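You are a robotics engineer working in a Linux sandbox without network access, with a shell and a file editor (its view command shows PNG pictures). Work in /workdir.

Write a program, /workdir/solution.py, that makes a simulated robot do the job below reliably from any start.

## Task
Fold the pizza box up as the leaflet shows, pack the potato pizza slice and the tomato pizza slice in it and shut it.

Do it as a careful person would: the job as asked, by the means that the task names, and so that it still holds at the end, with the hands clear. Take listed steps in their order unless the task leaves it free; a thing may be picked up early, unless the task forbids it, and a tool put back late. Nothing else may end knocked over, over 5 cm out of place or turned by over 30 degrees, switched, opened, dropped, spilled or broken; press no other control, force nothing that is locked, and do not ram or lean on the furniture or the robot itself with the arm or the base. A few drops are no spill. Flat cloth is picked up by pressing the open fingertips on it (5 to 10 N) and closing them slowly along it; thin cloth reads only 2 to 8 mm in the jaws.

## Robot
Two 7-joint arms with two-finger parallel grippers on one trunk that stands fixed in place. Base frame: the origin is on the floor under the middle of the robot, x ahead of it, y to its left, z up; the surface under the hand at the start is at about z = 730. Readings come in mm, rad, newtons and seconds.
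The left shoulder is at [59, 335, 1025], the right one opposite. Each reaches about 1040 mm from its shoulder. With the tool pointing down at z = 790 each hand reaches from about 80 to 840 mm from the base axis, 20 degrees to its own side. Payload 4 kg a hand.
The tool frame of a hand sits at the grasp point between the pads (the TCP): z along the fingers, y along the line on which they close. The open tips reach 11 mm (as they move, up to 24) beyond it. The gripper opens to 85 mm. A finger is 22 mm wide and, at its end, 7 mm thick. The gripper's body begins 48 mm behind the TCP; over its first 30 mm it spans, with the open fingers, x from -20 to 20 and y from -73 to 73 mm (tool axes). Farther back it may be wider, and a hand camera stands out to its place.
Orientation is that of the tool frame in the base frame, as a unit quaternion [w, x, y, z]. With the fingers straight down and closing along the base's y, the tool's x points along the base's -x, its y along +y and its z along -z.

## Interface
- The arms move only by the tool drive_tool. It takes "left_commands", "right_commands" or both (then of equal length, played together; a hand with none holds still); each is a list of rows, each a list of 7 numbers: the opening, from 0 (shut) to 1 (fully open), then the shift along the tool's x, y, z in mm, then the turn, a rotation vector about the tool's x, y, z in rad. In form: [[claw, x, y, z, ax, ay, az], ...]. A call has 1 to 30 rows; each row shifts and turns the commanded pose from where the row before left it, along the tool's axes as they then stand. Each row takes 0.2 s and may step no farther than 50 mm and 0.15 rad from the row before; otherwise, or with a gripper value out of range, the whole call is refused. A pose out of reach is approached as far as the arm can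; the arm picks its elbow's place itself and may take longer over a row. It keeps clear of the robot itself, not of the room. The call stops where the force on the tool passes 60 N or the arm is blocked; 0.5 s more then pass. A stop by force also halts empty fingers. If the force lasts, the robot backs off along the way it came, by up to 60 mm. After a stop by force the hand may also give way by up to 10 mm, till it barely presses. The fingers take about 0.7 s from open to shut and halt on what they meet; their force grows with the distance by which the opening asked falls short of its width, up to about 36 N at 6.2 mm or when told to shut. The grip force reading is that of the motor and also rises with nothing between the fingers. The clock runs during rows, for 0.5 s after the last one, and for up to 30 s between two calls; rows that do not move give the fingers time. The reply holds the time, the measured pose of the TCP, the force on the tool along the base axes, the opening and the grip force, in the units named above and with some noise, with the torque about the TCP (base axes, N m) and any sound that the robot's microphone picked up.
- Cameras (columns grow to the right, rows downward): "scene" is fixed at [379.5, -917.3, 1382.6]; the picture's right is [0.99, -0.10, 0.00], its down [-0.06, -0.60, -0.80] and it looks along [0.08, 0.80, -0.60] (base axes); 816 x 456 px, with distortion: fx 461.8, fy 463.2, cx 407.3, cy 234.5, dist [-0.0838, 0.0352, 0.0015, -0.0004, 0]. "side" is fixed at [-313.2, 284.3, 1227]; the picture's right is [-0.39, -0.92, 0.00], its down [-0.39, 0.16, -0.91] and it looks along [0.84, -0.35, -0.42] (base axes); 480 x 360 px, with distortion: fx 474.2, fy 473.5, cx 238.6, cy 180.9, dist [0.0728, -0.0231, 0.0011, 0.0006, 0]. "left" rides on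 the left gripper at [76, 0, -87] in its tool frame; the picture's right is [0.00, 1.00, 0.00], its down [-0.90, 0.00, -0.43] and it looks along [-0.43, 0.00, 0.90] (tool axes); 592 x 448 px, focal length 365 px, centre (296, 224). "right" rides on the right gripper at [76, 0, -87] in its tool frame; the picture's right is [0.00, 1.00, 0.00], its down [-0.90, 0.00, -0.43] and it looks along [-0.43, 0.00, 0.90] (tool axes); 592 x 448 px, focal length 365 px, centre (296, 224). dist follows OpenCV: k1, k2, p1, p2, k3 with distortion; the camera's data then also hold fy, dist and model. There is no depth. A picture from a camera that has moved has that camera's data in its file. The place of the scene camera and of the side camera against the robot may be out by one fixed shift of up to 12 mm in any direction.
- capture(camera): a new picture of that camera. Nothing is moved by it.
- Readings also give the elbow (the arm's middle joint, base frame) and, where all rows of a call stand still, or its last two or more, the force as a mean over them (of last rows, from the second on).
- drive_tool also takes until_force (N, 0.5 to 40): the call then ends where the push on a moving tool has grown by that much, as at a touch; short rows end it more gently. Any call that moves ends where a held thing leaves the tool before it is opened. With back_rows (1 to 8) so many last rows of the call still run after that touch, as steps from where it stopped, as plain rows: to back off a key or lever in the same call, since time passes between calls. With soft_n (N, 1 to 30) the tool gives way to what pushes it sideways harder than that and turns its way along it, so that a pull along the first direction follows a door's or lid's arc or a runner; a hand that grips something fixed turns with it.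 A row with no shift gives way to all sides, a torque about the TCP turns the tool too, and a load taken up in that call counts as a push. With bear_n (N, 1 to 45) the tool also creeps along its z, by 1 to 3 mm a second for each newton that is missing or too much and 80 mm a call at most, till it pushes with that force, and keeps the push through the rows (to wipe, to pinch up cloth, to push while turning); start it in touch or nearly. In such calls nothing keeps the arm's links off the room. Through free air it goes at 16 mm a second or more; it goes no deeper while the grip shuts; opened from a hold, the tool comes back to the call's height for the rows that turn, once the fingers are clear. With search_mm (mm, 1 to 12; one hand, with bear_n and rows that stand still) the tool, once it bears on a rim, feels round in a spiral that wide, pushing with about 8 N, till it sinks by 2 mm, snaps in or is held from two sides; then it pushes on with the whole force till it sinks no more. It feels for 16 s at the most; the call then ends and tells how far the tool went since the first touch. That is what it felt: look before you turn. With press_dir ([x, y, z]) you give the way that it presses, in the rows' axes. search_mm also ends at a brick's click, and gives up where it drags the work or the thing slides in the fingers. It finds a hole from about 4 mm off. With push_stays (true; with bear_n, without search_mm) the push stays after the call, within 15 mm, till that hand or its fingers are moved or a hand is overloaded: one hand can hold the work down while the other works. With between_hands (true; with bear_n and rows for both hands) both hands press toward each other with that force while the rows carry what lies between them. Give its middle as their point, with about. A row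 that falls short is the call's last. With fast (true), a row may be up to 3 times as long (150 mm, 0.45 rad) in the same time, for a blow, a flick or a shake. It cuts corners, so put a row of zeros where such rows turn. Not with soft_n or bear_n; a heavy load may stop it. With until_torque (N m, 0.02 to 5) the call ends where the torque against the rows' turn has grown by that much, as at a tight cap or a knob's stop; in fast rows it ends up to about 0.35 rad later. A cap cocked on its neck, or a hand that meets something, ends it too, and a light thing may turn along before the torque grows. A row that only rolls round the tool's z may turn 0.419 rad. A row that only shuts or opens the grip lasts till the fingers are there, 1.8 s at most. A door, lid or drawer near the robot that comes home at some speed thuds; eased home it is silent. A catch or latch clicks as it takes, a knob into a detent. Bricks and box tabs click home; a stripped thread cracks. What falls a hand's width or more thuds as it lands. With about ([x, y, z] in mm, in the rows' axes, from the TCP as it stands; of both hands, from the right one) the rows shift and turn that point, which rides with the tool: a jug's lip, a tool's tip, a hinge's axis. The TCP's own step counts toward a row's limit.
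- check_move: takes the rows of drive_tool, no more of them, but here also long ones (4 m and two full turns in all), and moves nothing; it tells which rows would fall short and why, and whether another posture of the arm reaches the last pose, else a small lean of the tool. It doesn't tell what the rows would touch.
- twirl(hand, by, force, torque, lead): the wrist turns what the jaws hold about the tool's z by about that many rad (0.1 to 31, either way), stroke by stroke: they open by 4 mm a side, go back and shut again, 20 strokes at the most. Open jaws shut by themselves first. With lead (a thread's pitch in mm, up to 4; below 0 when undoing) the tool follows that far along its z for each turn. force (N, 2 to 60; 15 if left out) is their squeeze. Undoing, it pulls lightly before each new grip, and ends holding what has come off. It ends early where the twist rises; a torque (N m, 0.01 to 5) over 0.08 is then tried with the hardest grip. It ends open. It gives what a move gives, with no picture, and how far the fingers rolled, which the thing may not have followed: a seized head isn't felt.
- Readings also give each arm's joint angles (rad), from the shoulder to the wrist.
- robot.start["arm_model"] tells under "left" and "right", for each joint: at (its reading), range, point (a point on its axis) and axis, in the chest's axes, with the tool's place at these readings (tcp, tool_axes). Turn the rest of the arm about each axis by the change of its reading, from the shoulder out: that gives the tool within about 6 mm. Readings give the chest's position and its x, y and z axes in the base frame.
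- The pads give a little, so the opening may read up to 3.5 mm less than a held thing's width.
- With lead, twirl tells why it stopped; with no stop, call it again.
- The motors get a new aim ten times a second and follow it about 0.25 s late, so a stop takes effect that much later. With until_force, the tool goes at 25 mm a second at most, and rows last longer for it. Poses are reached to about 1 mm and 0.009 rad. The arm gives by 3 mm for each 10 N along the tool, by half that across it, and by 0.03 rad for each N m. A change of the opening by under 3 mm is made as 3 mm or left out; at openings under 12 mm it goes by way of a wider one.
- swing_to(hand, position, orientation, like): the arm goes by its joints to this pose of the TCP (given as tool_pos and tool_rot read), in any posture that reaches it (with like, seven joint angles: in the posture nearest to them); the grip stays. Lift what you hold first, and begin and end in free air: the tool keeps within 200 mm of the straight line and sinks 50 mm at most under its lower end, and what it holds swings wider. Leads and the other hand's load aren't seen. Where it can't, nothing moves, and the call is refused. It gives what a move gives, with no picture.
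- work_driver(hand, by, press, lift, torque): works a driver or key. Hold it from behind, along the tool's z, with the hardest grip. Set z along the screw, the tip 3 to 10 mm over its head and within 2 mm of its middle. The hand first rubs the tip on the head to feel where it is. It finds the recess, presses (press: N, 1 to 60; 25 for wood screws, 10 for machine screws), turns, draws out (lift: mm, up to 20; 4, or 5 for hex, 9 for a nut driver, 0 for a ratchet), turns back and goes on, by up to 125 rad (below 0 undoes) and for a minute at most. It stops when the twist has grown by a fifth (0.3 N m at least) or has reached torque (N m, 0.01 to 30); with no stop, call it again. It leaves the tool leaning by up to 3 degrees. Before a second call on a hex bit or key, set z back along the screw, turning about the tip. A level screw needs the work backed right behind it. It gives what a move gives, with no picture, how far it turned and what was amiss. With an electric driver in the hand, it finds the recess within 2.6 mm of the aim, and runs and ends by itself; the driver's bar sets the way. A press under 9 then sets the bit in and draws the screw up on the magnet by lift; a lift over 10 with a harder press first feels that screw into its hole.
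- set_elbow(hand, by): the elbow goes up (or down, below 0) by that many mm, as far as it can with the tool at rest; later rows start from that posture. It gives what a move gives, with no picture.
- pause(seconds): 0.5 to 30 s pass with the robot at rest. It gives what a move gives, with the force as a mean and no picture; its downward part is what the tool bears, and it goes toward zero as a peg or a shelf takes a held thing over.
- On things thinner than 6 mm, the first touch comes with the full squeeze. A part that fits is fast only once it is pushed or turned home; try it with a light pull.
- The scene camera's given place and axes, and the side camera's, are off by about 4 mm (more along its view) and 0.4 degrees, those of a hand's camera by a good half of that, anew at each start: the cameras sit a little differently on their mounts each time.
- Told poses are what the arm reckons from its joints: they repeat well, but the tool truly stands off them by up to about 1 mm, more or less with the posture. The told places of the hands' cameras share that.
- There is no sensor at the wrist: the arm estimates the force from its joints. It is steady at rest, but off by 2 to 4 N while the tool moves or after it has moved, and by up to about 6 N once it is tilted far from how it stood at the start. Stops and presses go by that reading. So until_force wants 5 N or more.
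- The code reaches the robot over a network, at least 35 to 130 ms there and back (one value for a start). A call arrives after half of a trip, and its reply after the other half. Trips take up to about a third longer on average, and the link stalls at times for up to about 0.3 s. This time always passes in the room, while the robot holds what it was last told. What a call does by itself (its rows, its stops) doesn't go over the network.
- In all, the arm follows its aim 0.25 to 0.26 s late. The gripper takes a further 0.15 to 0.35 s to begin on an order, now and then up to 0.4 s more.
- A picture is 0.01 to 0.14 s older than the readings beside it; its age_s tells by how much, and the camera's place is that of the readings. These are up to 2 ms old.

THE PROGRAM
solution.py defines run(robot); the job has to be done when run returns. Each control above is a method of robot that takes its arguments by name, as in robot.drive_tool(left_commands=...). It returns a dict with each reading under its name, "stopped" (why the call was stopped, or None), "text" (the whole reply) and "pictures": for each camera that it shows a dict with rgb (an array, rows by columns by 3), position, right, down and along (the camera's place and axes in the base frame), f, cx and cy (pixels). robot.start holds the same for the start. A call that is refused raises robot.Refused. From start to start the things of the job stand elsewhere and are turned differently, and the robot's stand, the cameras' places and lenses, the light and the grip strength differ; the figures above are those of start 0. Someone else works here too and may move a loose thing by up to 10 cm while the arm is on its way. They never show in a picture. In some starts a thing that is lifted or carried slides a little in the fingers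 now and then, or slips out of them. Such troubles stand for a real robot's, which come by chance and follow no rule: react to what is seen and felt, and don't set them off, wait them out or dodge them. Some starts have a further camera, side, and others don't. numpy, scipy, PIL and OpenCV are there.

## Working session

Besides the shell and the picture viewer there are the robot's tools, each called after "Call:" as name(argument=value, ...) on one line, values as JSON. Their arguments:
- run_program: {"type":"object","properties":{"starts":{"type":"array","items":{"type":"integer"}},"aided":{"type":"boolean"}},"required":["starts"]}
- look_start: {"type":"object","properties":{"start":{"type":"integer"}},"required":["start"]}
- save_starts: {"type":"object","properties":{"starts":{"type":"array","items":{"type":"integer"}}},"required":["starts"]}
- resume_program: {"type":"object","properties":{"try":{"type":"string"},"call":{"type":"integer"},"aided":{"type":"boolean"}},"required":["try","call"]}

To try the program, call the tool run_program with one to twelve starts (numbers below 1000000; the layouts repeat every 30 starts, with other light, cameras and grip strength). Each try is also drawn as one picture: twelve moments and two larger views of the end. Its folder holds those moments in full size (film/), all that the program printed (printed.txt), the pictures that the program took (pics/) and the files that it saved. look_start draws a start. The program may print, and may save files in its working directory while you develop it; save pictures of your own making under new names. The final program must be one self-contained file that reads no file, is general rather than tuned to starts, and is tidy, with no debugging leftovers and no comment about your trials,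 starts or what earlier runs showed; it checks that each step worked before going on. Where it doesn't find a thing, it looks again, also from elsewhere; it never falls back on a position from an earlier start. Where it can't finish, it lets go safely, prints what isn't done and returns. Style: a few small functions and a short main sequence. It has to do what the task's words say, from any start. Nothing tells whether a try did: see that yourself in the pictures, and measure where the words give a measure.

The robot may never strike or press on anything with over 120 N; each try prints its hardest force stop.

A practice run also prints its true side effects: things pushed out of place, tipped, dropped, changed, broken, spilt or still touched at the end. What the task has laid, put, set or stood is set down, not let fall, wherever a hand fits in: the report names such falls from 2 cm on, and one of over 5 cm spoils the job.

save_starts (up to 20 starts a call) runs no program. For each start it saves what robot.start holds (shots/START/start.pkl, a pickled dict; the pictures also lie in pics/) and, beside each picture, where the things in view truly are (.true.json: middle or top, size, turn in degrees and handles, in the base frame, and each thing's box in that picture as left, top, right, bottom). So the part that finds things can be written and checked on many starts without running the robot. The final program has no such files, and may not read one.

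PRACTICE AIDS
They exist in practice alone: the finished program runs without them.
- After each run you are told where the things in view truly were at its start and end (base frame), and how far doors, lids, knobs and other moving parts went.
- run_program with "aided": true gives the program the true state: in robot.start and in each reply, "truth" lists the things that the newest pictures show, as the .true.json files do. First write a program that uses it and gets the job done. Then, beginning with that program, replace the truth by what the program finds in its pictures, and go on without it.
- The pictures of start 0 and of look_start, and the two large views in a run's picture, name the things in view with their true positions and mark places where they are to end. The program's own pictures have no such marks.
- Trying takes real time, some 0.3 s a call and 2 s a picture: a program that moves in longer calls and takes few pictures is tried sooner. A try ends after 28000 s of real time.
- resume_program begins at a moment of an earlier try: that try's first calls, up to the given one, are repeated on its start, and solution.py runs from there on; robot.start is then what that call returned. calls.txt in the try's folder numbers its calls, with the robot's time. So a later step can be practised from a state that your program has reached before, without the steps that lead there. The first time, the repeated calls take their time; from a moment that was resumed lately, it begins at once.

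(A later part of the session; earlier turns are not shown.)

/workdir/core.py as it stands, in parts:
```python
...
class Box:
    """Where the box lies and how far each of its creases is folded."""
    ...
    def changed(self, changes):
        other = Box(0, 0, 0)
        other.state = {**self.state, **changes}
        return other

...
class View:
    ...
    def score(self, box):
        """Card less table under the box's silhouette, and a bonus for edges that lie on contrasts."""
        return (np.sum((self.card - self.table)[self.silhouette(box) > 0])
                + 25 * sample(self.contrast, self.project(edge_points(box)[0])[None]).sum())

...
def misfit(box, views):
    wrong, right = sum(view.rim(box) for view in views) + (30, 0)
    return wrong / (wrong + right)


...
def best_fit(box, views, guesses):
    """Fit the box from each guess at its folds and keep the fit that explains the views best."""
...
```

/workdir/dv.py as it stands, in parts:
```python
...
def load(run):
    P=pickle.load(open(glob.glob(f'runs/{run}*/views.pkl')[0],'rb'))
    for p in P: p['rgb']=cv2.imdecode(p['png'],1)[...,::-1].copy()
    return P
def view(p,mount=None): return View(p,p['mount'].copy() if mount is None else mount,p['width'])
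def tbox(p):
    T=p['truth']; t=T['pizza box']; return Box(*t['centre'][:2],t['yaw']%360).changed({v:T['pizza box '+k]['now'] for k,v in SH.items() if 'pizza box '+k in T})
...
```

```bash
cd /workdir; ./sm 082 | grep -v '^END' | sed -E 's/raise_s lift_wa pry lift_wa/side/g; s/<[0-9]+> //g; s/(f[01]\.[0-9]+):[-0-9,]+/\1/g' | cut -c1-700; echo; awk '/raise_bac/{p=1} p' runs/082_start125/log.txt | cut -c1-210
```

```text
## runs/082_start121 
sweeps slide slide side side fold_ea !h fold_ea crease_ lift_wa pry lift_wa crease_ raise_f roll_in seat_ta (click, click) slide raise_b pry raise_b fold_wi fold_wi J7 fold_fl f0.90 pick f0.69 h0.61 h0.54 set_dow h0.53 f0.74 f0.85 pick f0.96 h0.79 h0.72 set_dow h0.62 f0.93 lower_l tuck_fl shut_li {1,-1,-1 lid=84/95 flap=68/85} 
## runs/082_start124 
sweeps slide slide slide side side fold_ea fold_ea !h crease_ lift_wa pry lift_wa crease_ raise_f roll_in seat_ta (click, click) slide slide raise_b pry raise_b fold_wi fold_wi fold_fl f0.87 pick f0.64 !h h0.65 h0.53 set_dow h0.55 f0.75 f0.85 pick f0.94 h0.65 h0.77 set_dow h0.66 f0.98 lower_l tuck_fl !h !h shut_li 
## runs/082_start125 Stopped: the lid's flap is not folded. Not done: fold the lid, pack the potato slice, pack the tomato slice, shut the box.
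sweeps slide slide side side fold_ea fold_ea crease_ lift_wa pry lift_wa crease_ raise_f roll_in !h seat_ta (click, click) slide slide raise_b pry raise_b fold_wi fold_wi J7 fold_fl {-0,1,0 lid=19/9 flap=-2/58 w+=98/85 w-=99/85} fold_fl {0,0,0 lid=19/8 flap=-1/59 w+=101/85 w-=101/84} fold_fl {0,0,0 back=21/7 flap=-5/59 w+=99/85 w-=99/84} fold_fl {-0,0,-0 back=17/3 flap=-5/59 w+=97/85 w-=99/84} back_of 
## runs/082_start126 
sweeps slide slide side side fold_ea fold_ea crease_ lift_wa pry lift_wa crease_ raise_f roll_in seat_ta (click, click) slide raise_b pry raise_b fold_wi fold_wi fold_fl f0.79 pick f0.67 h0.72 h0.61 set_dow h0.59 f0.75 f1.05 pick f1.02 h0.77 !h h0.29:LOST f0.25 f0.30 sweeps f0.80 f0.75 pick f0.96 !h h0.75 h0.75 set_dow h0.65 f0.98 lower_l tuck_fl !h !h shut_li 
## runs/082_start62 
sweeps slide sweeps slide slide side side side fold_ea fold_ea crease_ lift_wa pry lift_wa crease_ raise_f roll_in seat_ta (click, click) slide raise_b pry raise_b fold_wi fold_wi fold_fl f0.77 pick f0.65 h0.63 h0.69 set_dow h0.65 f0.86 f0.99 pick f0.99 !h h0.80 h0.76 set_dow h0.70 f1.00 lower_l tuck_fl !h !h !h shut_li 
## runs/082_start86 
sweeps slide slide side side fold_ea fold_ea crease_ lift_wa pry lift_wa crease_ raise_f roll_in seat_ta (click, click) slide raise_b pry raise_b fold_wi fold_wi fold_fl f0.83 pick f0.63 h0.74 h0.60 set_dow h0.61 f0.78 f0.74 pick f0.89 h0.80:slid4 h0.70:slid4 set_dow h0.54:slid4 f0.99 lower_l tuck_fl !h shut_li {1,-0,-0 flap=67/85} 

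[335] raise_bac:10 R(-0,378,200) | -0,1,0
[337] anchor:8 L(-1,24,13) | -0,1,0
[338] anchor:9 L(-1,26,9) e(-1,1,7) F(1,-2,10) | -0,2,0
   press left F(-4,8,26)
[342] raise_bac:13 R(1,378,4) | -1,3,0
[344] pry:5 R(-0,369,1) e(-0,6,2) F(1,8,4) | -1,3,0
[344] pry:6 R(-1,369,3) e(-1,5,1) F(-0,9,-2) | -1,3,0
[348] pry:8 R(-0,311,147) e(-0,3,2) F(1,5,4) | -1,3,0 lid=43 flap=3
[350] raise_bac:15 R(0,393,89) | -1,3,0 lid=11 flap=1
[354] raise_bac:16 R(-0,339,43) w85.2 | -1,3,0
[359] raise_bac:18 R(0,305,102) w3.2 | -2,4,0 back=5 lid=25 flap=9
[367] raise_bac:21 R(-1,14,222) e(-1,4,-3) F(-2,9,-14) w3.2 | -3,4,0 e-+=90 e++=90 back=91 flap=-9
[370] raise_bac:22 R(0,193,216) w80.8 | -3,4,0 back=43 lid=17 flap=-1
[372] raise_bac:24 R(0,234,274) w80.4 | -3,4,0 back=39
[375] go_to_vie:10 L(3,-113,195) e(3,-3,-5) F(1,-0,2) R(-2,200,370) | -0,3,0
== inspect call 180 pic 36 real 711 at 427,-232,174 mis 0.003 err -0,2,0 :: front=93/89 top=85/89 inner=95/90 back=37/38 lid=16/15 s+=89/89 e++=86/90 e+-=86/90 s-=90/89 e-+=86/89 e--=86/90 j7 -2.2 -1.5
[384] fold_wing:11 R(-126,231,167) e(1,-1,-2) F(-1,0,-4) w70.4 | -0,2,0
[386] anchor:8 L(0,39,12) | -0,2,0
[387] anchor:9 L(-0,41,9) e(-0,1,7) F(1,-2,9) | -0,3,0
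   press left F(-5,6,25)
[392] fold_wing:14 R(-113,211,141) w2.7 | -1,4,0
[396] fold_wing:15 R(-59,200,152) e(-3,2,3) F(-7,3,-1) w5.3 | -2,5,-1 back=49 lid=2 w-=142 flap=-25
[411] fold_wing:17 R(-83,187,160) w29.9 | -2,6,-1 back=37 lid=8 w-=85 flap=-13
[412] fold_wing:18 R(-85,214,266) w29.9 | -2,6,-1
[418] go_to_vie:10 L(3,-115,194) e(3,-5,-6) F(-0,-2,-2) R(-0,199,370) | -0,4,0
== inspect call 193 pic 38 real 794 at 427,-234,174 mis 0.003 err -0,2,0 :: front=93/89 top=85/89 inner=95/90 back=36/37 lid=9/8 flap=-11/-13 s+=90/89 e++=86/90 e+-=86/90 s-=90/89 w-=85/85 e-+=86/88 e--=86/90 j
[429] fold_wing:11 R(130,253,152) e(3,-0,2) F(-2,-1,-0) w70.4 J7 3.06 | -0,2,0
[431] anchor:8 L(-0,41,14) | -0,2,0
[432] anchor:9 L(-0,41,8) e(-0,1,6) F(2,-3,10) | -0,3,0 top=89
   press left F(-4,6,23)
[437] fold_wing:14 R(113,228,125) w2.7 | -1,4,0
[442] fold_wing:15 R(57,217,137) w4.4 | -1,4,-1 lid=5 w+=142 flap=-24
[456] fold_wing:17 R(83,205,148) w29.9 | -3,4,-1 w+=85 flap=-13
[457] fold_wing:18 R(85,249,249) w29.9 | -3,4,-1
[463] go_to_vie:10 L(3,-114,195) e(3,-4,-5) F(-1,-1,-0) R(-1,201,369) | -1,3,-1
== inspect call 206 pic 40 real 878 at 428,-236,173 mis 0.003 err 0,1,-0 :: front=93/89 top=85/89 inner=95/90 back=36/38 lid=6/5 flap=-10/-13 s+=89/89 w+=85/85 e++=86/90 e+-=86/90 s-=90/89 w-=85/85 e-+=86/88 e-
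[468] fold_flap:8 R(1,328,190) w70.7 | 0,1,-0
[469] anchor:8 L(0,1,13) | 0,1,-0
[471] anchor:9 L(-0,-0,9) e(-0,-1,7) F(1,-2,9) | -1,2,-0
   press left F(-2,5,17)
[475] fold_flap:10 R(1,272,154) w2.7 | -1,3,-0 flap=-10
[480] fold_flap:11 R(0,297,83) w3.2 | -2,3,-0 lid=12 flap=107
[483] fold_flap:13 R(1,276,140) w40.0 | -2,4,-0 back=21 lid=9 flap=58
[484] fold_flap:14 R(1,268,225) w40.0 | -2,4,-0
[487] go_to_vie:10 L(1,-112,196) e(1,-2,-4) F(0,-1,-1) R(-2,201,370) | -2,3,-0
== inspect call 217 pic 42 real 925 at 430,-238,173 mis 0.004 err -0,1,0 :: front=92/89 top=85/89 inner=95/91 back=26/21 lid=19/9 flap=-2/58 s+=89/89 w+=98/85 e++=86/90 e+-=86/90 s-=90/89 w-=99/85 e-+=86/88 e--
[492] fold_flap:8 R(1,317,201) w70.0 | -0,1,0
[494] anchor:8 L(-0,-0,12) | -0,1,0
[495] anchor:9 L(-1,1,9) e(-1,1,7) F(2,-4,9) | -0,1,0
   press left F(-3,8,18)
[500] fold_flap:10 R(1,271,157) e(1,2,2) F(-3,5,1) w8.3 | -1,2,0 lid=13 flap=65
[505] fold_flap:11 R(0,294,81) w3.2 | -1,2,0 lid=8 flap=104
[508] fold_flap:13 R(-0,273,140) w40.0 | -2,3,0 back=16 flap=59
[509] fold_flap:14 R(0,261,225) w40.0 | -2,3,0
[512] go_to_vie:10 L(3,-113,196) e(2,-3,-4) F(-1,-1,-1) R(-1,200,370) | -1,2,0
== inspect call 228 pic 44 real 975 at 430,-240,173 mis 0.008 err 0,0,0 :: front=92/89 top=85/89 inner=95/91 back=23/16 lid=19/8 flap=-1/59 s+=89/89 w+=101/85 e++=86/90 e+-=86/90 s-=90/89 w-=101/84 e-+=86/88 e-
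[516] fold_flap:8 R(-0,328,188) w70.4 | 0,0,0
[518] anchor:8 L(1,-1,13) | 0,0,0
[520] anchor:9 L(-1,1,9) e(-1,1,7) F(3,-1,8) | -1,1,0
   press left F(-5,6,18)
[524] fold_flap:10 R(-0,278,144) | -1,2,0 back=19 lid=12 flap=80
[529] fold_flap:11 R(-0,298,68) | -2,3,0 lid=8 flap=59
[532] fold_flap:13 R(-0,281,127) w40.0 | -2,3,0 back=7
[533] fold_flap:14 R(0,274,214) w40.0 | -2,3,0
[536] go_to_vie:10 L(4,-113,195) e(4,-2,-5) F(-1,-0,0) R(-1,200,369) | -1,2,0
== inspect call 239 pic 46 real 1019 at 431,-242,173 mis 0.013 err 0,0,0 :: front=91/89 top=85/88 inner=95/91 back=21/7 lid=11/8 flap=-5/59 s+=89/89 w+=99/85 e++=86/90 e+-=86/90 s-=90/89 w-=99/84 e-+=86/88 e--=
[542] fold_flap:8 R(-2,359,145) w70.7 | 0,0,0
[544] anchor:8 L(-0,1,14) | 0,0,0
[545] anchor:9 L(-0,1,9) e(-0,1,7) F(4,-3,10) | 0,0,0
   press left F(-5,6,18)
[550] fold_flap:10 R(0,299,115) | -1,1,0 back=12 flap=77
[555] fold_flap:11 R(-0,307,38) | -1,1,0 lid=6 flap=59
[558] fold_flap:13 R(0,299,98) w40.0 | -1,1,0 back=3
[559] fold_flap:14 R(1,308,184) w40.0 | -1,1,0
[562] go_to_vie:10 L(3,-113,197) e(2,-3,-3) F(-1,-1,-0) R(-0,200,370) | -1,0,0
== inspect call 250 pic 48 real 1061 at 432,-242,173 mis 0.017 err -0,0,-0 :: front=91/89 top=85/88 inner=95/91 back=17/3 lid=8/6 flap=-5/59 s+=89/89 w+=97/85 e++=86/90 e+-=86/90 s-=90/89 w-=99/84 e-+=86/88 e--
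[565] back_off:8 L(2,-113,257) | -0,0,-0
[567] back_off:8 R(2,200,430) | -0,0,-0
END s-=89 s+=89 e--=90 e+-=90 e-+=88 e++=90 front=89 top=88 inner=91 back=3 lid=6 w-=84 w+=85 flap=59
```

```bash
cd /workdir && cat > t28.py <<'P'
from dv import *
import re
from multiprocessing import Pool
cv2.setNumThreads(1)
def job(d):
    log=open(d+'/log.txt').read(); out=[]
    idx=[int(m.group(1)) for m in re.finditer(r'fold_flap:14[^\n]*\n(?:[^=][^\n]*\n)*== inspect call \d+ pic (\d+)',log)]
    if not idx: return out
    P=pickle.load(open(d+'/views.pkl','rb'))
    for i in idx:
        Q=P[i-2:i]
        if 'pizza box' not in Q[0]['truth']: continue
        for p in Q: p['rgb']=cv2.imdecode(p['png'],1)[...,::-1].copy()
        out.append((d,i,[{k:v for k,v in p.items() if k!='png'} for p in Q]))
    return out
if __name__=='__main__':
    ds=sorted(glob.glob('runs/06[6-9]_start*')+glob.glob('runs/082_start*'))
    R_=[x for r in Pool(2).map(job,[d for d in ds if glob.glob(d+'/views.pkl')]) for x in r]
    pickle.dump(R_,open('v/flapviews.pkl','wb')); print(len(R_))
    for d,i,Q in R_:
        t=tbox(Q[1]); b=Q[0]['box']; print(d[5:],i,'before %.0f/%.0f'%(b['back'],b['lid']),'after %.0f/%.0f/%.0f'%(t['back'],t['lid'],t['flap']),end=' | ')
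P
python3 t28.py
```

```text
32
066_start62 42 before 38/15 after 27/15/58 | 066_start65 46 before 36/13 after 25/15/59 | 066_start71 44 before 37/13 after 27/15/59 | 066_start75 40 before 37/16 after 28/15/59 | 066_start76 42 before 37/15 after 28/15/59 | 066_start77 44 before 38/11 after 25/15/58 | 066_start78 42 before 36/8 after 24/10/58 | 066_start79 40 before 38/13 after 28/15/58 | 066_start80 44 before 37/14 after 26/15/59 | 066_start81 42 before 38/12 after 28/14/60 | 066_start82 42 before 36/8 after 25/10/58 | 069_start66 40 before 35/14 after 25/15/58 | 069_start69 56 before 37/13 after 26/15/58 | 069_start77 42 before 38/13 after 27/15/59 | 069_start78 42 before 37/12 after 24/15/58 | 069_start81 42 before 39/12 after 27/15/59 | 069_start83 40 before 38/12 after 28/15/59 | 069_start84 44 before 38/10 after 26/15/58 | 069_start85 36 before 37/14 after 27/15/59 | 069_start86 42 before 37/12 after 25/15/58 | 069_start87 42 before 36/6 after 24/7/58 | 069_start88 44 before 35/17 after 27/15/60 | 069_start89 46 before 34/15 after 26/15/60 | 082_start121 40 before 36/13 after 26/14/58 | 082_start124 44 before 37/13 after 27/15/58 | 082_start125 42 before 36/6 after 21/9/58 | 082_start125 44 before 26/19 after 16/8/59 | 082_start125 46 before 23/19 after 7/8/59 | 082_start125 48 before 21/11 after 3/6/59 | 082_start126 40 before 36/15 after 26/15/59 | 082_start62 54 before 38/14 after 26/15/58 | 082_start86 40 before 37/13 after 27/16/58 | 
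```

```bash
cd /workdir && cat > t29.py <<'P'
from dv import *
from multiprocessing import Pool
cv2.setNumThreads(1)
R_=pickle.load(open('v/flapviews.pkl','rb'))
def job(r):
    d,i,Q=r; box=Box(0,0,0).changed(Q[0]['box']); V=[view(p) for p in Q]; t=tbox(Q[1]); o=[]; s0=None
    G=[dict(flap=59,back=box['back']-11,lid=box['lid']+2),dict(flap=59,back=27,lid=15),dict(flap=59,back=20,lid=9),dict(flap=30,back=27,lid=15),dict(flap=-5,back=27,lid=15),dict(flap=-5,back=38,lid=15),dict(flap=-5,back=20,lid=9)]
    for g in G:
        b=best_fit(box,V,[g]); s=sum(v.score(b) for v in V); s0=s0 or s
        o.append('%d/%d/%d %+d %.0f'%(b['back'],b['lid'],b['flap'],s-s0,1000*misfit(b,V)))
    return '%s T%.0f/%.0f | '%(d[14:],t['back'],t['lid'])+' | '.join(o)
if __name__=='__main__':
    for l in Pool(2).imap(job,R_): print(l)
P
time python3 t29.py
```

```text
62 T27/15 | 26/16/59 +0 3 | 26/16/58 +7 3 | 26/16/59 +17 3 | 26/16/45 -318 3 | 26/15/-5 -8610 105 | 34/17/3 -1387 7 | 26/15/-5 -8612 105
65 T25/15 | 24/15/59 +0 3 | 24/15/59 +58 3 | 24/15/59 -32 3 | 24/15/48 -126 3 | 25/14/-5 -8898 108 | 34/15/0 -1996 8 | 24/15/-5 -8865 108
71 T27/15 | 26/15/58 +0 3 | 26/15/58 -7 3 | 26/15/59 -3 3 | 26/15/46 -320 3 | 26/14/-5 -9242 103 | 35/16/1 -1878 5 | 26/14/-5 -9336 103
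75 T28/15 | 27/15/58 +0 3 | 28/15/58 +8 3 | 28/15/59 +0 3 | 28/15/45 -191 3 | 28/14/-5 -8911 104 | 35/16/1 -1816 8 | 28/14/-5 -8905 104
76 T28/15 | 27/16/58 +0 4 | 27/16/59 +0 4 | 27/16/58 +4 4 | 27/16/43 -168 4 | 27/16/-5 -8488 126 | 35/16/0 -1695 9 | 27/15/-5 -8481 126
77 T25/15 | 25/15/58 +0 3 | 24/15/59 +6 3 | 24/15/59 +14 3 | 24/15/49 -233 3 | 25/15/-5 -9076 109 | 33/16/2 -1147 4 | 25/14/-5 -9055 109
78 T24/10 | 24/10/56 +0 3 | 23/10/56 +35 3 | 23/10/56 +26 3 | 21/18/39 -1240 4 | 23/11/-5 -8366 49 | 33/13/-2 -1438 4 | 23/10/-5 -8306 49
79 T28/15 | 28/14/59 +0 3 | 28/14/58 +0 3 | 28/14/59 -6 3 | 27/15/45 -240 3 | 28/14/-5 -9120 104 | 35/16/2 -1626 7 | 28/14/-5 -9233 105
80 T26/15 | 26/15/58 +0 3 | 26/15/58 -17 3 | 26/15/58 -7 3 | 26/15/47 -230 3 | 26/14/-5 -9087 105 | 34/16/2 -1598 5 | 26/14/-5 -9187 105
81 T28/14 | 27/14/58 +0 3 | 27/14/59 +53 3 | 27/14/58 -4 3 | 27/15/45 -163 3 | 27/14/-5 -8387 103 | 34/16/3 -1465 6 | 27/14/-5 -8361 103
82 T25/10 | 23/10/56 +0 3 | 23/11/56 -5 3 | 23/11/56 +1 3 | 21/18/41 -1333 5 | 23/11/-5 -7111 40 | 33/14/-2 -1717 4 | 23/10/-5 -7096 40
66 T25/15 | 24/16/58 +0 3 | 24/16/59 -9 3 | 24/16/59 +0 3 | 24/16/48 -255 3 | 24/15/-5 -9259 112 | 33/16/3 -1354 4 | 24/15/-5 -9257 112
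69 T26/15 | 24/15/58 +0 4 | 25/15/58 -4 4 | 24/15/59 +3 4 | 24/16/48 -232 4 | 25/14/-5 -7806 107 | 34/16/0 -1627 8 | 25/14/-5 -7865 108
77 T27/15 | 27/15/59 +0 3 | 27/15/58 +1 3 | 27/15/59 +0 3 | 26/15/46 -210 3 | 27/15/-5 -8760 102 | 35/16/0 -1313 6 | 27/15/-5 -8751 102
78 T24/15 | 23/15/58 +0 3 | 23/15/58 +38 3 | 23/15/58 +34 3 | 23/15/50 -131 3 | 24/15/-5 -9057 110 | 34/15/1 -1957 5 | 24/14/-5 -9058 110
81 T27/15 | 26/15/59 +0 3 | 26/15/58 -7 3 | 26/15/58 -18 3 | 26/15/45 -173 3 | 26/15/-5 -8399 103 | 34/16/2 -1254 6 | 26/15/-5 -8476 103
83 T28/15 | 27/16/59 +0 3 | 27/16/58 +2 3 | 27/16/59 +0 3 | 26/16/44 -124 3 | 27/16/-5 -8843 108 | 35/16/1 -1684 7 | 27/15/-5 -8842 108
84 T26/15 | 27/13/59 +0 3 | 27/14/59 +26 3 | 27/14/58 +25 3 | 26/14/48 -239 3 | 27/13/-5 -9193 108 | 34/16/3 -1377 4 | 27/13/-5 -9307 110
85 T27/15 | 26/15/58 +0 3 | 26/15/58 +1 3 | 26/15/59 +3 3 | 26/15/47 -347 3 | 26/14/-5 -9470 111 | 35/16/0 -1731 9 | 26/14/-5 -9487 111
86 T25/15 | 25/14/59 +0 3 | 25/14/58 +2 3 | 25/14/58 +2 3 | 24/14/49 -211 3 | 25/14/-5 -9047 110 | 34/15/2 -1248 5 | 25/14/-5 -9098 111
87 T24/7 | 24/5/62 +0 3 | 22/8/59 -265 3 | 23/6/61 +26 3 | 22/15/36 -1358 3 | 27/18/-2 -1524 4 | 32/13/-3 -1411 4 | 22/8/-5 -6429 39
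88 T27/15 | 26/16/59 +0 3 | 26/15/58 +10 3 | 26/15/58 +109 3 | 26/15/45 -218 3 | 27/15/-5 -8549 104 | 34/16/2 -1289 6 | 27/14/-5 -8644 104
89 T26/15 | 23/16/59 +0 3 | 24/16/58 -32 3 | 24/16/59 -33 3 | 24/16/48 -375 3 | 24/15/-5 -9019 108 | 34/15/1 -1564 5 | 24/15/-5 -9111 109
121 T26/14 | 24/15/58 +0 3 | 25/15/59 +0 3 | 25/15/59 -1 3 | 24/16/48 -298 3 | 25/15/-5 -8857 104 | 34/16/2 -1643 5 | 25/15/-5 -8863 104
124 T27/15 | 27/14/59 +0 3 | 27/14/59 -2 3 | 27/14/58 -7 3 | 27/14/46 -193 3 | 27/14/-5 -9179 106 | 34/16/2 -1360 5 | 27/14/-5 -9175 106
125 T21/9 | 23/2/67 +0 4 | 23/13/59 -4939 84 | 19/9/58 +238 3 | 23/13/33 -1227 3 | 26/18/-2 -885 4 | 30/14/-2 -977 5 | 20/9/-5 -3402 23
125 T16/8 | 15/22/59 +0 83 | 24/15/59 -1547 85 | 16/7/59 +7183 3 | 25/15/31 +1427 79 | 22/18/0 +6030 8 | 29/9/-5 +4359 72 | 16/7/-5 +5538 11
125 T7/8 | 10/22/54 +0 76 | 20/12/57 -662 78 | 21/11/59 -937 79 | 19/13/35 +3123 69 | 20/10/-5 +3943 13 | 26/6/-5 +3526 22 | 17/8/-5 +3965 9
125 T3/6 | 10/16/62 +0 74 | 18/8/59 +734 75 | 18/9/61 -400 76 | 18/8/30 +2380 20 | 17/8/-5 +2411 17 | 22/2/-5 +2246 20 | 11/4/-5 +2945 10
126 T26/15 | 25/15/59 +0 3 | 25/15/58 -101 3 | 25/15/58 -10 3 | 25/15/47 -455 3 | 25/15/-5 -8890 105 | 34/16/1 -1704 5 | 25/15/-5 -9066 106
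62 T26/15 | 25/16/58 +0 3 | 25/15/59 +6 3 | 25/15/58 +10 3 | 25/16/47 -492 3 | 25/15/-5 -8882 104 | 34/16/2 -1461 6 | 25/15/-5 -8971 104
86 T27/16 | 27/15/59 +0 3 | 27/15/58 +0 3 | 27/15/58 -1 3 | 26/15/46 -188 3 | 27/14/-5 -8997 106 | 34/16/2 -1378 5 | 27/14/-5 -8955 106
real	0m21.863s
user	0m41.466s
sys	0m0.467s
```

```bash
cd /workdir && cat src/f_main.py && cat build && wc -l src/*.py
```

```text
# ---------------------------------------------------------------- the job

def back_off(hands):
    """Loosen any pinch and lift both hands straight up."""
    for hand in END:
        position, axes, width = hands.aim[hand]
        if 1 < hands.width(hand) < 30:
            width = hands.width(hand) + 20
        above = vec(*position[:2], max(position[2] + 60, TABLE + 190))
        try:
            hands.travel({hand: [(position, axes, width)] * 3 + [(above, axes, width)]}, 20)
        except Blocked:
            pass


def ensure(hands, box, what, action, done, guesses):
    """Repeat a step until a look at the box shows that it has worked."""
    for _ in range(4):
        if done(box):
            break
        try:
            action(hands, box)
        except Blocked:
            back_off(hands)
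        box = inspect(hands, box, guesses)
    if not done(box):
        raise Trouble(what)
    return box


def angles(name, *values):
    return [{name: value} for value in values]


def fold_tray(hands, box):
    for sx in (1, -1):
        box = ensure(hands, box, "a side is not up", partial(raise_side, sx=sx),
                     lambda box: box["side", sx] > 60, angles(("side", sx), 73, 50, 30, 15, 0))
    for hand in (R, L):
        near, far = (("ear", sx, END[hand]) for sx in (1, -1))
        box = ensure(hands, box, "an ear is not folded in", partial(fold_ears, hand=hand),
                     lambda box: min(box[near], box[far]) >= 55,
                     [{near: a, far: b} for a in (86, 40, 0) for b in (86, 40, 0)])
    box = ensure(hands, box, "the inner wall is not creased", crease_inner_wall,
                 lambda box: box["inner"] > 60, angles("inner", 76, 50, 30, 14, 0))
    locked = {"front": 90, "top": 85, "inner": 95, ("side", 1): 89, ("side", -1): 89}
    return ensure(hands, box, "the front wall is not locked", fold_front,
                  lambda box: box["front"] > 80,
                  [locked] + [{"front": a, "top": b} for a in (8, 30, 52) for b in (0, 30)])


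def fold_front(hands, box):
    raise_front_wall(hands, box)
    roll_inner_wall(hands, box)
    seat_tabs(hands, box)


def fold_lid(hands, box):
    box = ensure(hands, box, "the back wall is not raised", raise_back_wall,
                 lambda box: box["back"] > 25,
                 [{"back": a, "lid": b, "flap": 0} for a, b in ((38, 16), (22, 16), (5, 12), (0, 0))])
    for sx in (-1, 1):
        box = ensure(hands, box, "a wing of the lid is not folded", partial(fold_wing, sx=sx),
                     lambda box: box["wing", sx] > 83,
                     [{("wing", sx): a, "flap": b} for a in (87, 70, 35, 0) for b in (-20, -5)])
    return ensure(hands, box, "the lid's flap is not folded", fold_flap,
                  lambda box: box["flap"] > 42,
                  [{"flap": a, "back": b, "lid": 15} for a in (59, 30, -5) for b in (27, 38)])


def shut(hands, box):
    closed = {"back": 90, "lid": 91, "flap": 92, ("wing", 1): 89, ("wing", -1): 89}
    return ensure(hands, box, "the lid does not stay shut", shut_lid,
                  lambda box: box["back"] + box["lid"] > 171,
                  [closed, {"back": 86, "lid": 78, "flap": -6}]
                  + [{"back": a, "lid": b} for a, b in ((88, 75), (60, 50), (45, 35), (32, 16))])


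def run(robot):
    hands = Hands(robot)
    todo = ["fold the tray", "fold the lid", "pack the potato slice", "pack the tomato slice",
            "shut the box"]
    try:
        box, views = survey(hands)
        free = table_map(views)[0] | footprint(box, 10)
        slices = find_slices(hands, views)
        box = fold_tray(hands, calibrate(hands, make_room(hands, box, free, TRAY_STAGE)))
        todo.pop(0)
        box = fold_lid(hands, make_room(hands, box, free, LID_STAGE))
        todo.pop(0)
        for piece, side in zip(slices, (1, -1)):
            box = pack(hands, box, piece, side)
            todo.pop(0)
        shut(hands, box)
    except (Trouble, robot.Refused) as trouble:
        back_off(hands)
        print(f"Stopped: {trouble}. Not done: {', '.join(todo)}.")
#!/bin/bash
cd /workdir; cat src/a_base.py src/b_vision.py src/c_motion.py src/c2_look.py src/d_steps.py $(ls src/e_*.py 2>/dev/null) src/f_main.py > core.py
if [ "$1" = final ]; then cp core.py solution.py; else cat core.py dev.py $1 > solution.py; fi
python3 -c "import ast;ast.parse(open('solution.py').read())"; python3 -m pyflakes core.py 2>/dev/null; wc -l core.py
  155 src/a_base.py
  237 src/b_vision.py
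  161 src/c2_look.py
  121 src/c_motion.py
  309 src/d_steps.py
  231 src/e_slices.py
   99 src/f_main.py
 1313 total
```

```bash
cd /workdir && python3 - <<'E'
p='src/f_main.py'
s=open(p).read()
old='''[{"flap": a, "back": b, "lid": 15} for a in (59, 30, -5) for b in (27, 38)])'''
new='''[{"flap": a, "back": b, "lid": c} for a in (59, 30, -5)
                   for b, c in ((27, 15), (20, 9), (38, 15))])'''
assert s.count(old)==1
open(p,'w').write(s.replace(old,new))
E
./build final && cp solution.py final_v2.py && sed -n 1,420p solution.py
```

```text
1314 core.py
"""Fold the pizza box, pack both slices and shut it.

Lengths are in mm and angles in degrees. The box frame lies on the table under the
middle of the box's floor: y points from the front wall to the lid, z points up.
"""
import re
from contextlib import suppress
from functools import partial
from itertools import chain

import cv2
import numpy as np
from scipy.spatial.transform import Rotation

TABLE = 730.0
L, R = "left", "right"
END = {L: -1, R: 1}  # the end of the box, as a sign of its y, at which each hand works
OTHER = {L: R, R: L}
X, Y, Z = np.eye(3)


class Trouble(Exception):
    """A step did not work and could not be put right."""


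class Blocked(Trouble):
    """A move was stopped on its way."""


# ---------------------------------------------------------------- geometry

def vec(*values):
    return np.array(values, float)


def cs(angle):
    return vec(np.cos(np.radians(angle)), np.sin(np.radians(angle)))


def turn(axis, angle):
    return Rotation.from_rotvec(np.radians(angle) * np.asarray(axis, float)).as_matrix()


def wrap(angle, period=360.0):
    return (angle + period / 2) % period - period / 2


def pointing(z, x):
    """Tool axes with the fingers along z and the camera's side toward x."""
    z = z / np.linalg.norm(z)
    y = np.cross(z, x)
    y /= np.linalg.norm(y)
    return np.column_stack([np.cross(y, z), y, z])


def upright(azimuth, to_y=0.0, to_x=0.0):
    """Fingers down with the camera toward azimuth, then the wrist leant toward +y and +x."""
    return turn(Y, to_x) @ turn(X, -to_y) @ pointing(-Z, vec(*cs(azimuth), 0))


def azimuth_of(axes):
    """The azimuth of tool axes, once they are set upright by the shortest turn."""
    return np.degrees(np.arctan2(axes[1, 0] + axes[0, 1], axes[0, 0] - axes[1, 1]))


def leant(hand, angle=0.0):
    """Fingers down, with camera and wrist toward the hand's own end of the box."""
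    return upright(90 * END[hand], END[hand] * angle)


def tip_reach(width):
    """How far the fingertips stand beyond the TCP at this opening."""
    return np.sqrt(57.5 ** 2 - (width / 2 - 5.7) ** 2) - 33.7


# ---------------------------------------------------------------- the box's model

CARD = 2.6


def both_halves(half):
    return half + [(-x, y) for x, y in reversed(half)]


def blank_panels():
    """name: (parent, a point of the crease, outward direction, outline), all in the flat blank."""
    panels = {
        "floor": (None, (0, 0), (1, 0), both_halves([(86.5, -91.5), (86.5, 91.5)])),
        "front": ("floor", (0, -91.5), (0, -1), both_halves([(88.5, -91.5), (88.5, -141.5)])),
        "top": ("front", (0, -141.5), (0, -1), both_halves([(88.5, -141.5), (88.5, -148)])),
        "inner": ("top", (0, -148), (0, -1), both_halves(
            [(84, -148), (80.7, -195.8), (64, -195.8), (62, -198.8), (33, -198.8), (31, -195.8)])),
        "back": ("floor", (0, 91.5), (0, 1), both_halves([(88.5, 91.5), (88.5, 142)])),
        "lid": ("back", (0, 142), (0, 1), both_halves([(83, 142), (83, 315)])),
        "flap": ("lid", (0, 315), (0, 1), both_halves([(77.7, 315), (65.6, 357)])),
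    }
    for sx in (1, -1):
        def mirrored(outline, sy=1):
            return [(sx * x, sy * y) for x, y in outline]
        panels["side", sx] = ("floor", (sx * 86.5, 0), (sx, 0), mirrored(
            [(86.5, -88.3), (136.5, -88.3), (136.5, 88.3), (86.5, 88.3)]))
        panels["wing", sx] = ("lid", (sx * 82, 0), (sx, 0), mirrored(
            [(82, 147), (96, 152.5), (111, 170), (124, 194), (124, 292), (82, 309)]))
        for sy in (1, -1):
            panels["ear", sx, sy] = (("side", sx), (0, sy * 88.3), (0, sy), mirrored(
                [(89.7, 88.3), (134.7, 88.3), (134.7, 126), (124.5, 147), (89.7, 147)], sy))
    return panels


PANELS = blank_panels()


class Box:
    """Where the box lies and how far each of its creases is folded."""

    def __init__(self, x, y, yaw):
        self.state = {"x": x, "y": y, "yaw": yaw, **dict.fromkeys(PANELS, 0.0)}

    def __getitem__(self, key):
        return self.state[key]

    def changed(self, changes):
        other = Box(0, 0, 0)
        other.state = {**self.state, **changes}
        return other

    def moved(self, x, y, yaw):
        return self.changed({"x": x, "y": y, "yaw": yaw})

    def place(self):
        return vec(self["x"], self["y"], self["yaw"])

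    def frame(self):
        return vec(self["x"], self["y"], TABLE), turn(Z, self["yaw"])

    def at(self, tip, axes, width=0.0, offset=(0, 0, 0)):
        """The waypoint that puts the fingertips, shifted by offset (tool axes), at a box point."""
        origin, frame = self.frame()
        axes = frame @ axes
        return origin + frame @ vec(*tip) - axes @ (vec(*offset) + tip_reach(width) * Z), axes, width

    def placements(self):
        """For each panel the (shift, rotation) that takes its flat points into the base frame."""
        origin, axes = self.frame()
        placed = {None: (origin + CARD / 2 * Z, axes)}
        for name, (parent, point, outward, _) in PANELS.items():
            shift, axes = placed[parent]
            folded = axes @ turn(np.cross(vec(*outward, 0), Z), self[name])
            placed[name] = (shift + (axes - folded) @ vec(*point, 0), folded)
        return placed

    def outlines(self):
        placed = self.placements()
        return {name: placed[name][0] + np.array(panel[3]) @ placed[name][1][:, :2].T
                for name, panel in PANELS.items()}


# ---------------------------------------------------------------- vision

def edge_samples(spacing=7.0):
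    """Points along all panels' edges: panel number, flat point and flat direction of the edge."""
    rows = []
    for number, panel in enumerate(PANELS.values()):
        outline = np.array(panel[3], float)
        for a, b in zip(outline, np.roll(outline, -1, axis=0)):
            length = np.linalg.norm(b - a)
            count = int(length // spacing)
            for t in (np.arange(count) + 0.5) / max(count, 1):
                rows.append((number, *(a + t * (b - a)), *((b - a) / length)))
    rows = np.array(rows)
    return rows[:, 0].astype(int), rows[:, 1:3], rows[:, 3:]


EDGE_PANEL, EDGE_POINT, EDGE_ALONG = edge_samples()


def edge_points(box):
    """The edge samples in the base frame, with their edges' directions and panels' normals."""
    placed = box.placements()
    shift = np.array([placed[name][0] for name in PANELS])[EDGE_PANEL]
    axes = np.array([placed[name][1] for name in PANELS])[EDGE_PANEL]
    return (shift + np.einsum("nij,nj->ni", axes[:, :, :2], EDGE_POINT),
            np.einsum("nij,nj->ni", axes[:, :, :2], EDGE_ALONG), axes[:, :, 2])


def sample(image, pixels):
    pixels = pixels.astype(np.float32)
    return cv2.remap(image, pixels[..., 0], pixels[..., 1], cv2.INTER_LINEAR)


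def convex_hull(mask):
    hull = np.zeros(mask.shape, np.uint8)
    if mask.any():
        cv2.fillConvexPoly(hull, cv2.convexHull(cv2.findNonZero(mask)), 1)
    return hull


class View:
    """A picture from a hand's camera, its pixels sorted by their colour.

    The room's floor is brown too, so only what is brown over the table counts as card.
    """

    def __init__(self, picture, mount, opening):
        self.mount = mount
        self.position = np.array(picture["position"], float)
        self.axes = np.column_stack([picture[key] for key in ("right", "down", "along")])
        self.focal, self.centre = picture["f"], vec(picture["cx"], picture["cy"]) - 0.5
        rgb = cv2.GaussianBlur(picture["rgb"].astype(np.float32), (0, 0), 0.8) + 1
        rows, columns = np.indices(rgb.shape[:2])
        across = np.abs(columns - self.centre[0])
        beside = np.maximum(0, across - 42 - 1.6 * opening)
        self.clear = ((rows < self.centre[1] + 0.085 * self.focal + 0.6 * beside)
                      | (across < 1.4 * opening - 10))
        lit = self.clear & (rgb.max(axis=2) > 35)
        red, blue = np.log(rgb[..., 0] / rgb[..., 1]), np.log(rgb[..., 2] / rgb[..., 1])
        green = lit & (red < -0.04) & (blue < -0.08)
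        self.red = (red - (np.median(red[green]) if green.any() else -0.14)) / 0.335
        self.blue = blue - (np.median(blue[green]) if green.any() else -0.23)
        self.green = rgb[..., 1]
        slope = np.hypot(*np.gradient(np.log(self.green)))
        self.contrast = cv2.dilate(np.minimum(slope / 0.06, 1) * self.clear, np.ones((3, 3)))
        self.table = (lit & (self.red < 0.28) & (np.abs(self.blue) < 0.13)).astype(np.float32)
        self.brown = (lit & (self.red > 0.7) & (self.red < 1.9)).astype(np.float32)
        self.card = self.brown * convex_hull(cv2.erode(self.table, np.ones((9, 9))))

    def camera(self, mount=None):
        """The camera's place and axes; mount holds its own shift and turn and its arm's offset."""
        mount = self.mount if mount is None else mount
        return (self.position + self.axes @ mount[:3] + vec(*mount[6:], 0),
                self.axes @ turn(mount[3:6], 1))

    def project(self, points, mount=None):
        position, axes = self.camera(mount)
        local = (points - position) @ axes
        return self.centre + self.focal * local[..., :2] / np.maximum(local[..., 2:], 5)

    def silhouette(self, box):
        mask = np.zeros(self.clear.shape, np.uint8)
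        for outline in box.outlines().values():
            cv2.fillPoly(mask, [np.round(self.project(outline) * 8).astype(np.int32)], 1, shift=3)
        return mask

    def score(self, box):
        """Card less table under the box's silhouette, and a bonus for edges that lie on contrasts."""
        return (np.sum((self.card - self.table)[self.silhouette(box) > 0])
                + 25 * sample(self.contrast, self.project(edge_points(box)[0])[None]).sum())

    def rim(self, box):
        """Of the silhouette's rim over the table: how many pixels speak against it and for it."""
        mask = self.silhouette(box)
        inside = cv2.erode(mask, np.ones((7, 7))) > cv2.erode(mask, np.ones((15, 15)))
        outside = cv2.dilate(mask, np.ones((15, 15))) > cv2.dilate(mask, np.ones((7, 7)))
        return vec(self.table[inside].sum() + self.card[outside].sum(),
                   self.table[outside].sum() + self.card[inside].sum())

    def find_edges(self, box, reach):
        """For the silhouette's samples: numbers, outward normals and where card meets table."""
        points, along, normal = edge_points(box)
        pixels = self.project(points)
        out = (self.project(points + along) - pixels) @ [[0, 1], [-1, 0]]
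        out /= np.linalg.norm(out, axis=1, keepdims=True) + 1e-9
        mask = self.silhouette(box).astype(np.float32)
        steps = vec(-5, -2.5, 2.5, 5)[:, None, None]
        covered = sample(mask, pixels + steps * out) > 0.2
        before, after = covered[:2].any(axis=0), covered[2:].any(axis=0)
        out[after] *= -1
        index = np.flatnonzero(before != after)
        if not len(index):
            return index, out[index], pixels[index]
        pixels, out = pixels[index], out[index]
        skin = np.abs(np.sum((self.project(points + normal * CARD / 2)[index] - pixels) * out, 1))
        pixels = pixels + skin[:, None] * out
        offsets = np.arange(-reach - 3, reach + 4.0)
        line = pixels[:, None] + offsets[:, None] * out[:, None]
        red, card, table = (sample(image, line) for image in (self.red, self.brown, self.table))
        inner, outer = red[:, 3:-4], red[:, 4:-3]
        crossing = (inner >= 0.5) & (outer < 0.5) & (card[:, 1:-6] > 0.5) & (table[:, 6:-1] > 0.5)
        place = offsets[3:-4] + (inner - 0.5) / np.maximum(inner - outer, 1e-6)
        place = np.where(crossing, place, np.inf)
        place = place[np.arange(len(index)), np.abs(place).argmin(axis=1)]
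        found = np.isfinite(place)
        place = (place - skin)[found]
        return index[found], out[found], pixels[found] + place[:, None] * out[found]


def misfit(box, views):
    wrong, right = sum(view.rim(box) for view in views) + (30, 0)
    return wrong / (wrong + right)


def fit_box(box, views, spread, reaches=(20, 12, 8, 5, 3, 3), calibrate=False):
    """Fit the named parts of the box's state to its silhouettes in the views.

    spread tells for each of them how far off it may be. With calibrate, the cameras' mounts
    are fitted too.
    """
    keys = list(spread)
    mounts = list({id(view.mount): view.mount for view in views}.values()) if calibrate else []
    scale = vec(*spread.values(), *[2.3, 2.3, 2.3, 0.25, 0.25, 0.25, 1.2, 1.2] * len(mounts))
    prior = vec(*[box[key] for key in keys], *[0] * 8 * len(mounts))
    values = np.concatenate([prior[:len(keys)], *mounts])

    def unpack(values):
        fitted = values[len(keys):].reshape(-1, 8)
        return box.changed(dict(zip(keys, values))), {id(m): f for m, f in zip(mounts, fitted)}

    def misses(values):
        trial, fitted = unpack(values)
        points = edge_points(trial)[0]
        return np.concatenate([
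            np.sum((view.project(points[index], fitted.get(id(view.mount))) - edge) * out, axis=1)
            for view, (index, out, edge) in zip(views, edges)])

    for reach in reaches:
        edges = [view.find_edges(unpack(values)[0], reach) for view in views]
        miss = misses(values)
        slope = np.column_stack([(misses(values + 0.01 * step) - miss) / 0.01
                                 for step in np.diag(scale)])
        change = np.zeros(len(values))
        for _ in range(6):
            weight = 0.3 / (1 + ((miss + slope @ change) / (0.25 * reach)) ** 2)
            change = -np.linalg.solve(slope.T * weight @ slope + np.eye(len(values)),
                                      slope.T * weight @ miss + (values - prior) / scale)
        values = values + change * scale
        for mount in mounts:
            mount[:] = unpack(values)[1][id(mount)]
    return unpack(values)[0]


def best_fit(box, views, guesses):
    """Fit the box from each guess at its folds and keep the fit that explains the views best."""
    def fitted(guess):
        trial = box.changed(guess)
        folds = {name: 6 for name in PANELS if trial[name] or name in guess}
        return fit_box(trial, views, {"x": 6, "y": 6, "yaw": 3, **folds})

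    def merit(trial):
        return edge_points(trial)[0][:, 2].min() > TABLE - 10, sum(view.score(trial) for view in views)

    return max(map(fitted, guesses), key=merit)


CELL = 4.0
MAP_CORNER = vec(100, -900)
MAP_SIZE = (250, 400)


def map_cells(points):
    """Base-frame points as (column, row) of the table's map."""
    return ((points[..., :2] - MAP_CORNER) / CELL)[..., ::-1]


def table_map(views):
    """The table from above: where any view shows bare table, and where the views show card."""
    rows, columns = np.indices(MAP_SIZE) * CELL
    points = np.dstack([rows + MAP_CORNER[0], columns + MAP_CORNER[1], np.full(MAP_SIZE, TABLE)])
    table, card, seen = np.zeros((3, *MAP_SIZE), np.float32)
    for view in views:
        pixels = view.project(points)
        table += sample(view.table, pixels) > 0.9
        card += sample(view.brown, pixels)
        seen += sample(view.clear.astype(np.float32), pixels)
    bare = cv2.morphologyEx((table > 0).astype(np.uint8), cv2.MORPH_OPEN, np.ones((2, 2)))
    return bare, card / np.maximum(seen, 1) * (1 - bare)


def footprint(box, margin=0.0):
    """The cells of the table's map that the low parts of the box cover."""
    mask = np.zeros(MAP_SIZE, np.uint8)
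    for outline in box.outlines().values():
        if outline[:, 2].max() < TABLE + 70:
            cv2.fillPoly(mask, [np.round(map_cells(outline) * 8).astype(np.int32)], 1, shift=3)
    return cv2.distanceTransform(1 - mask, cv2.DIST_L2, 3) * CELL <= margin


def find_box(box, views, turns=range(-48, 49, 4)):
    """Search the table for the box, folded as it is and turned by one of these angles."""
    bare, card = table_map(views)
    half = 100
    places = []
    for yaw in box["yaw"] + np.array(turns):
        trial = box.moved(*(MAP_CORNER + half * CELL), yaw)
        inside, near = (footprint(trial, margin)[:2 * half + 1, :2 * half + 1].astype(np.float32)
                        for margin in (0, 24))
        score = (cv2.filter2D(card - 2.0 * bare, -1, inside / inside.sum())
                 + cv2.filter2D(bare.astype(np.float32), -1, (near - inside) / (near - inside).sum()))
        cell = np.unravel_index(score.argmax(), MAP_SIZE)
        places.append((score.max(), *(MAP_CORNER + CELL * vec(*cell)), yaw))
    found = [fit_box(box.moved(*place[1:]), views, {"x": 10, "y": 10, "yaw": 5})
             for place in sorted(places)[-3:]]
    return min(found, key=partial(misfit, views=views))


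# ---------------------------------------------------------------- motion

GIVE = 0.5  # mm that an arm yields for each newton


def rows_between(start, end, step):
    """The rows of a straight move between two waypoints (TCP, tool axes, opening)."""
    (position, axes, _), (target, target_axes, width) = start, end
    spin = Rotation.from_matrix(axes.T @ target_axes).as_rotvec()
    count = int(max(np.linalg.norm(target - position) / step, np.linalg.norm(spin) / 0.14)) + 1
    shift, spin = (target - position) / count @ axes, spin / count
    return [[float(value) for value in
             (width / 85, *Rotation.from_rotvec(-i * spin).apply(shift), *spin)]
            for i in range(count)]


class Hands:
    """Both arms, with the waypoints that they were last sent to and their cameras' mounts."""

    def __init__(self, robot):
        self.robot, self.reading = robot, dict(robot.start)
        self.mount = {hand: np.zeros(8) for hand in END}
        self.aim = {hand: (*self.pose(hand), min(85.0, self.width(hand))) for hand in END}
        self.pressing, self.heard = set(), ""

    def pose(self, hand):
```

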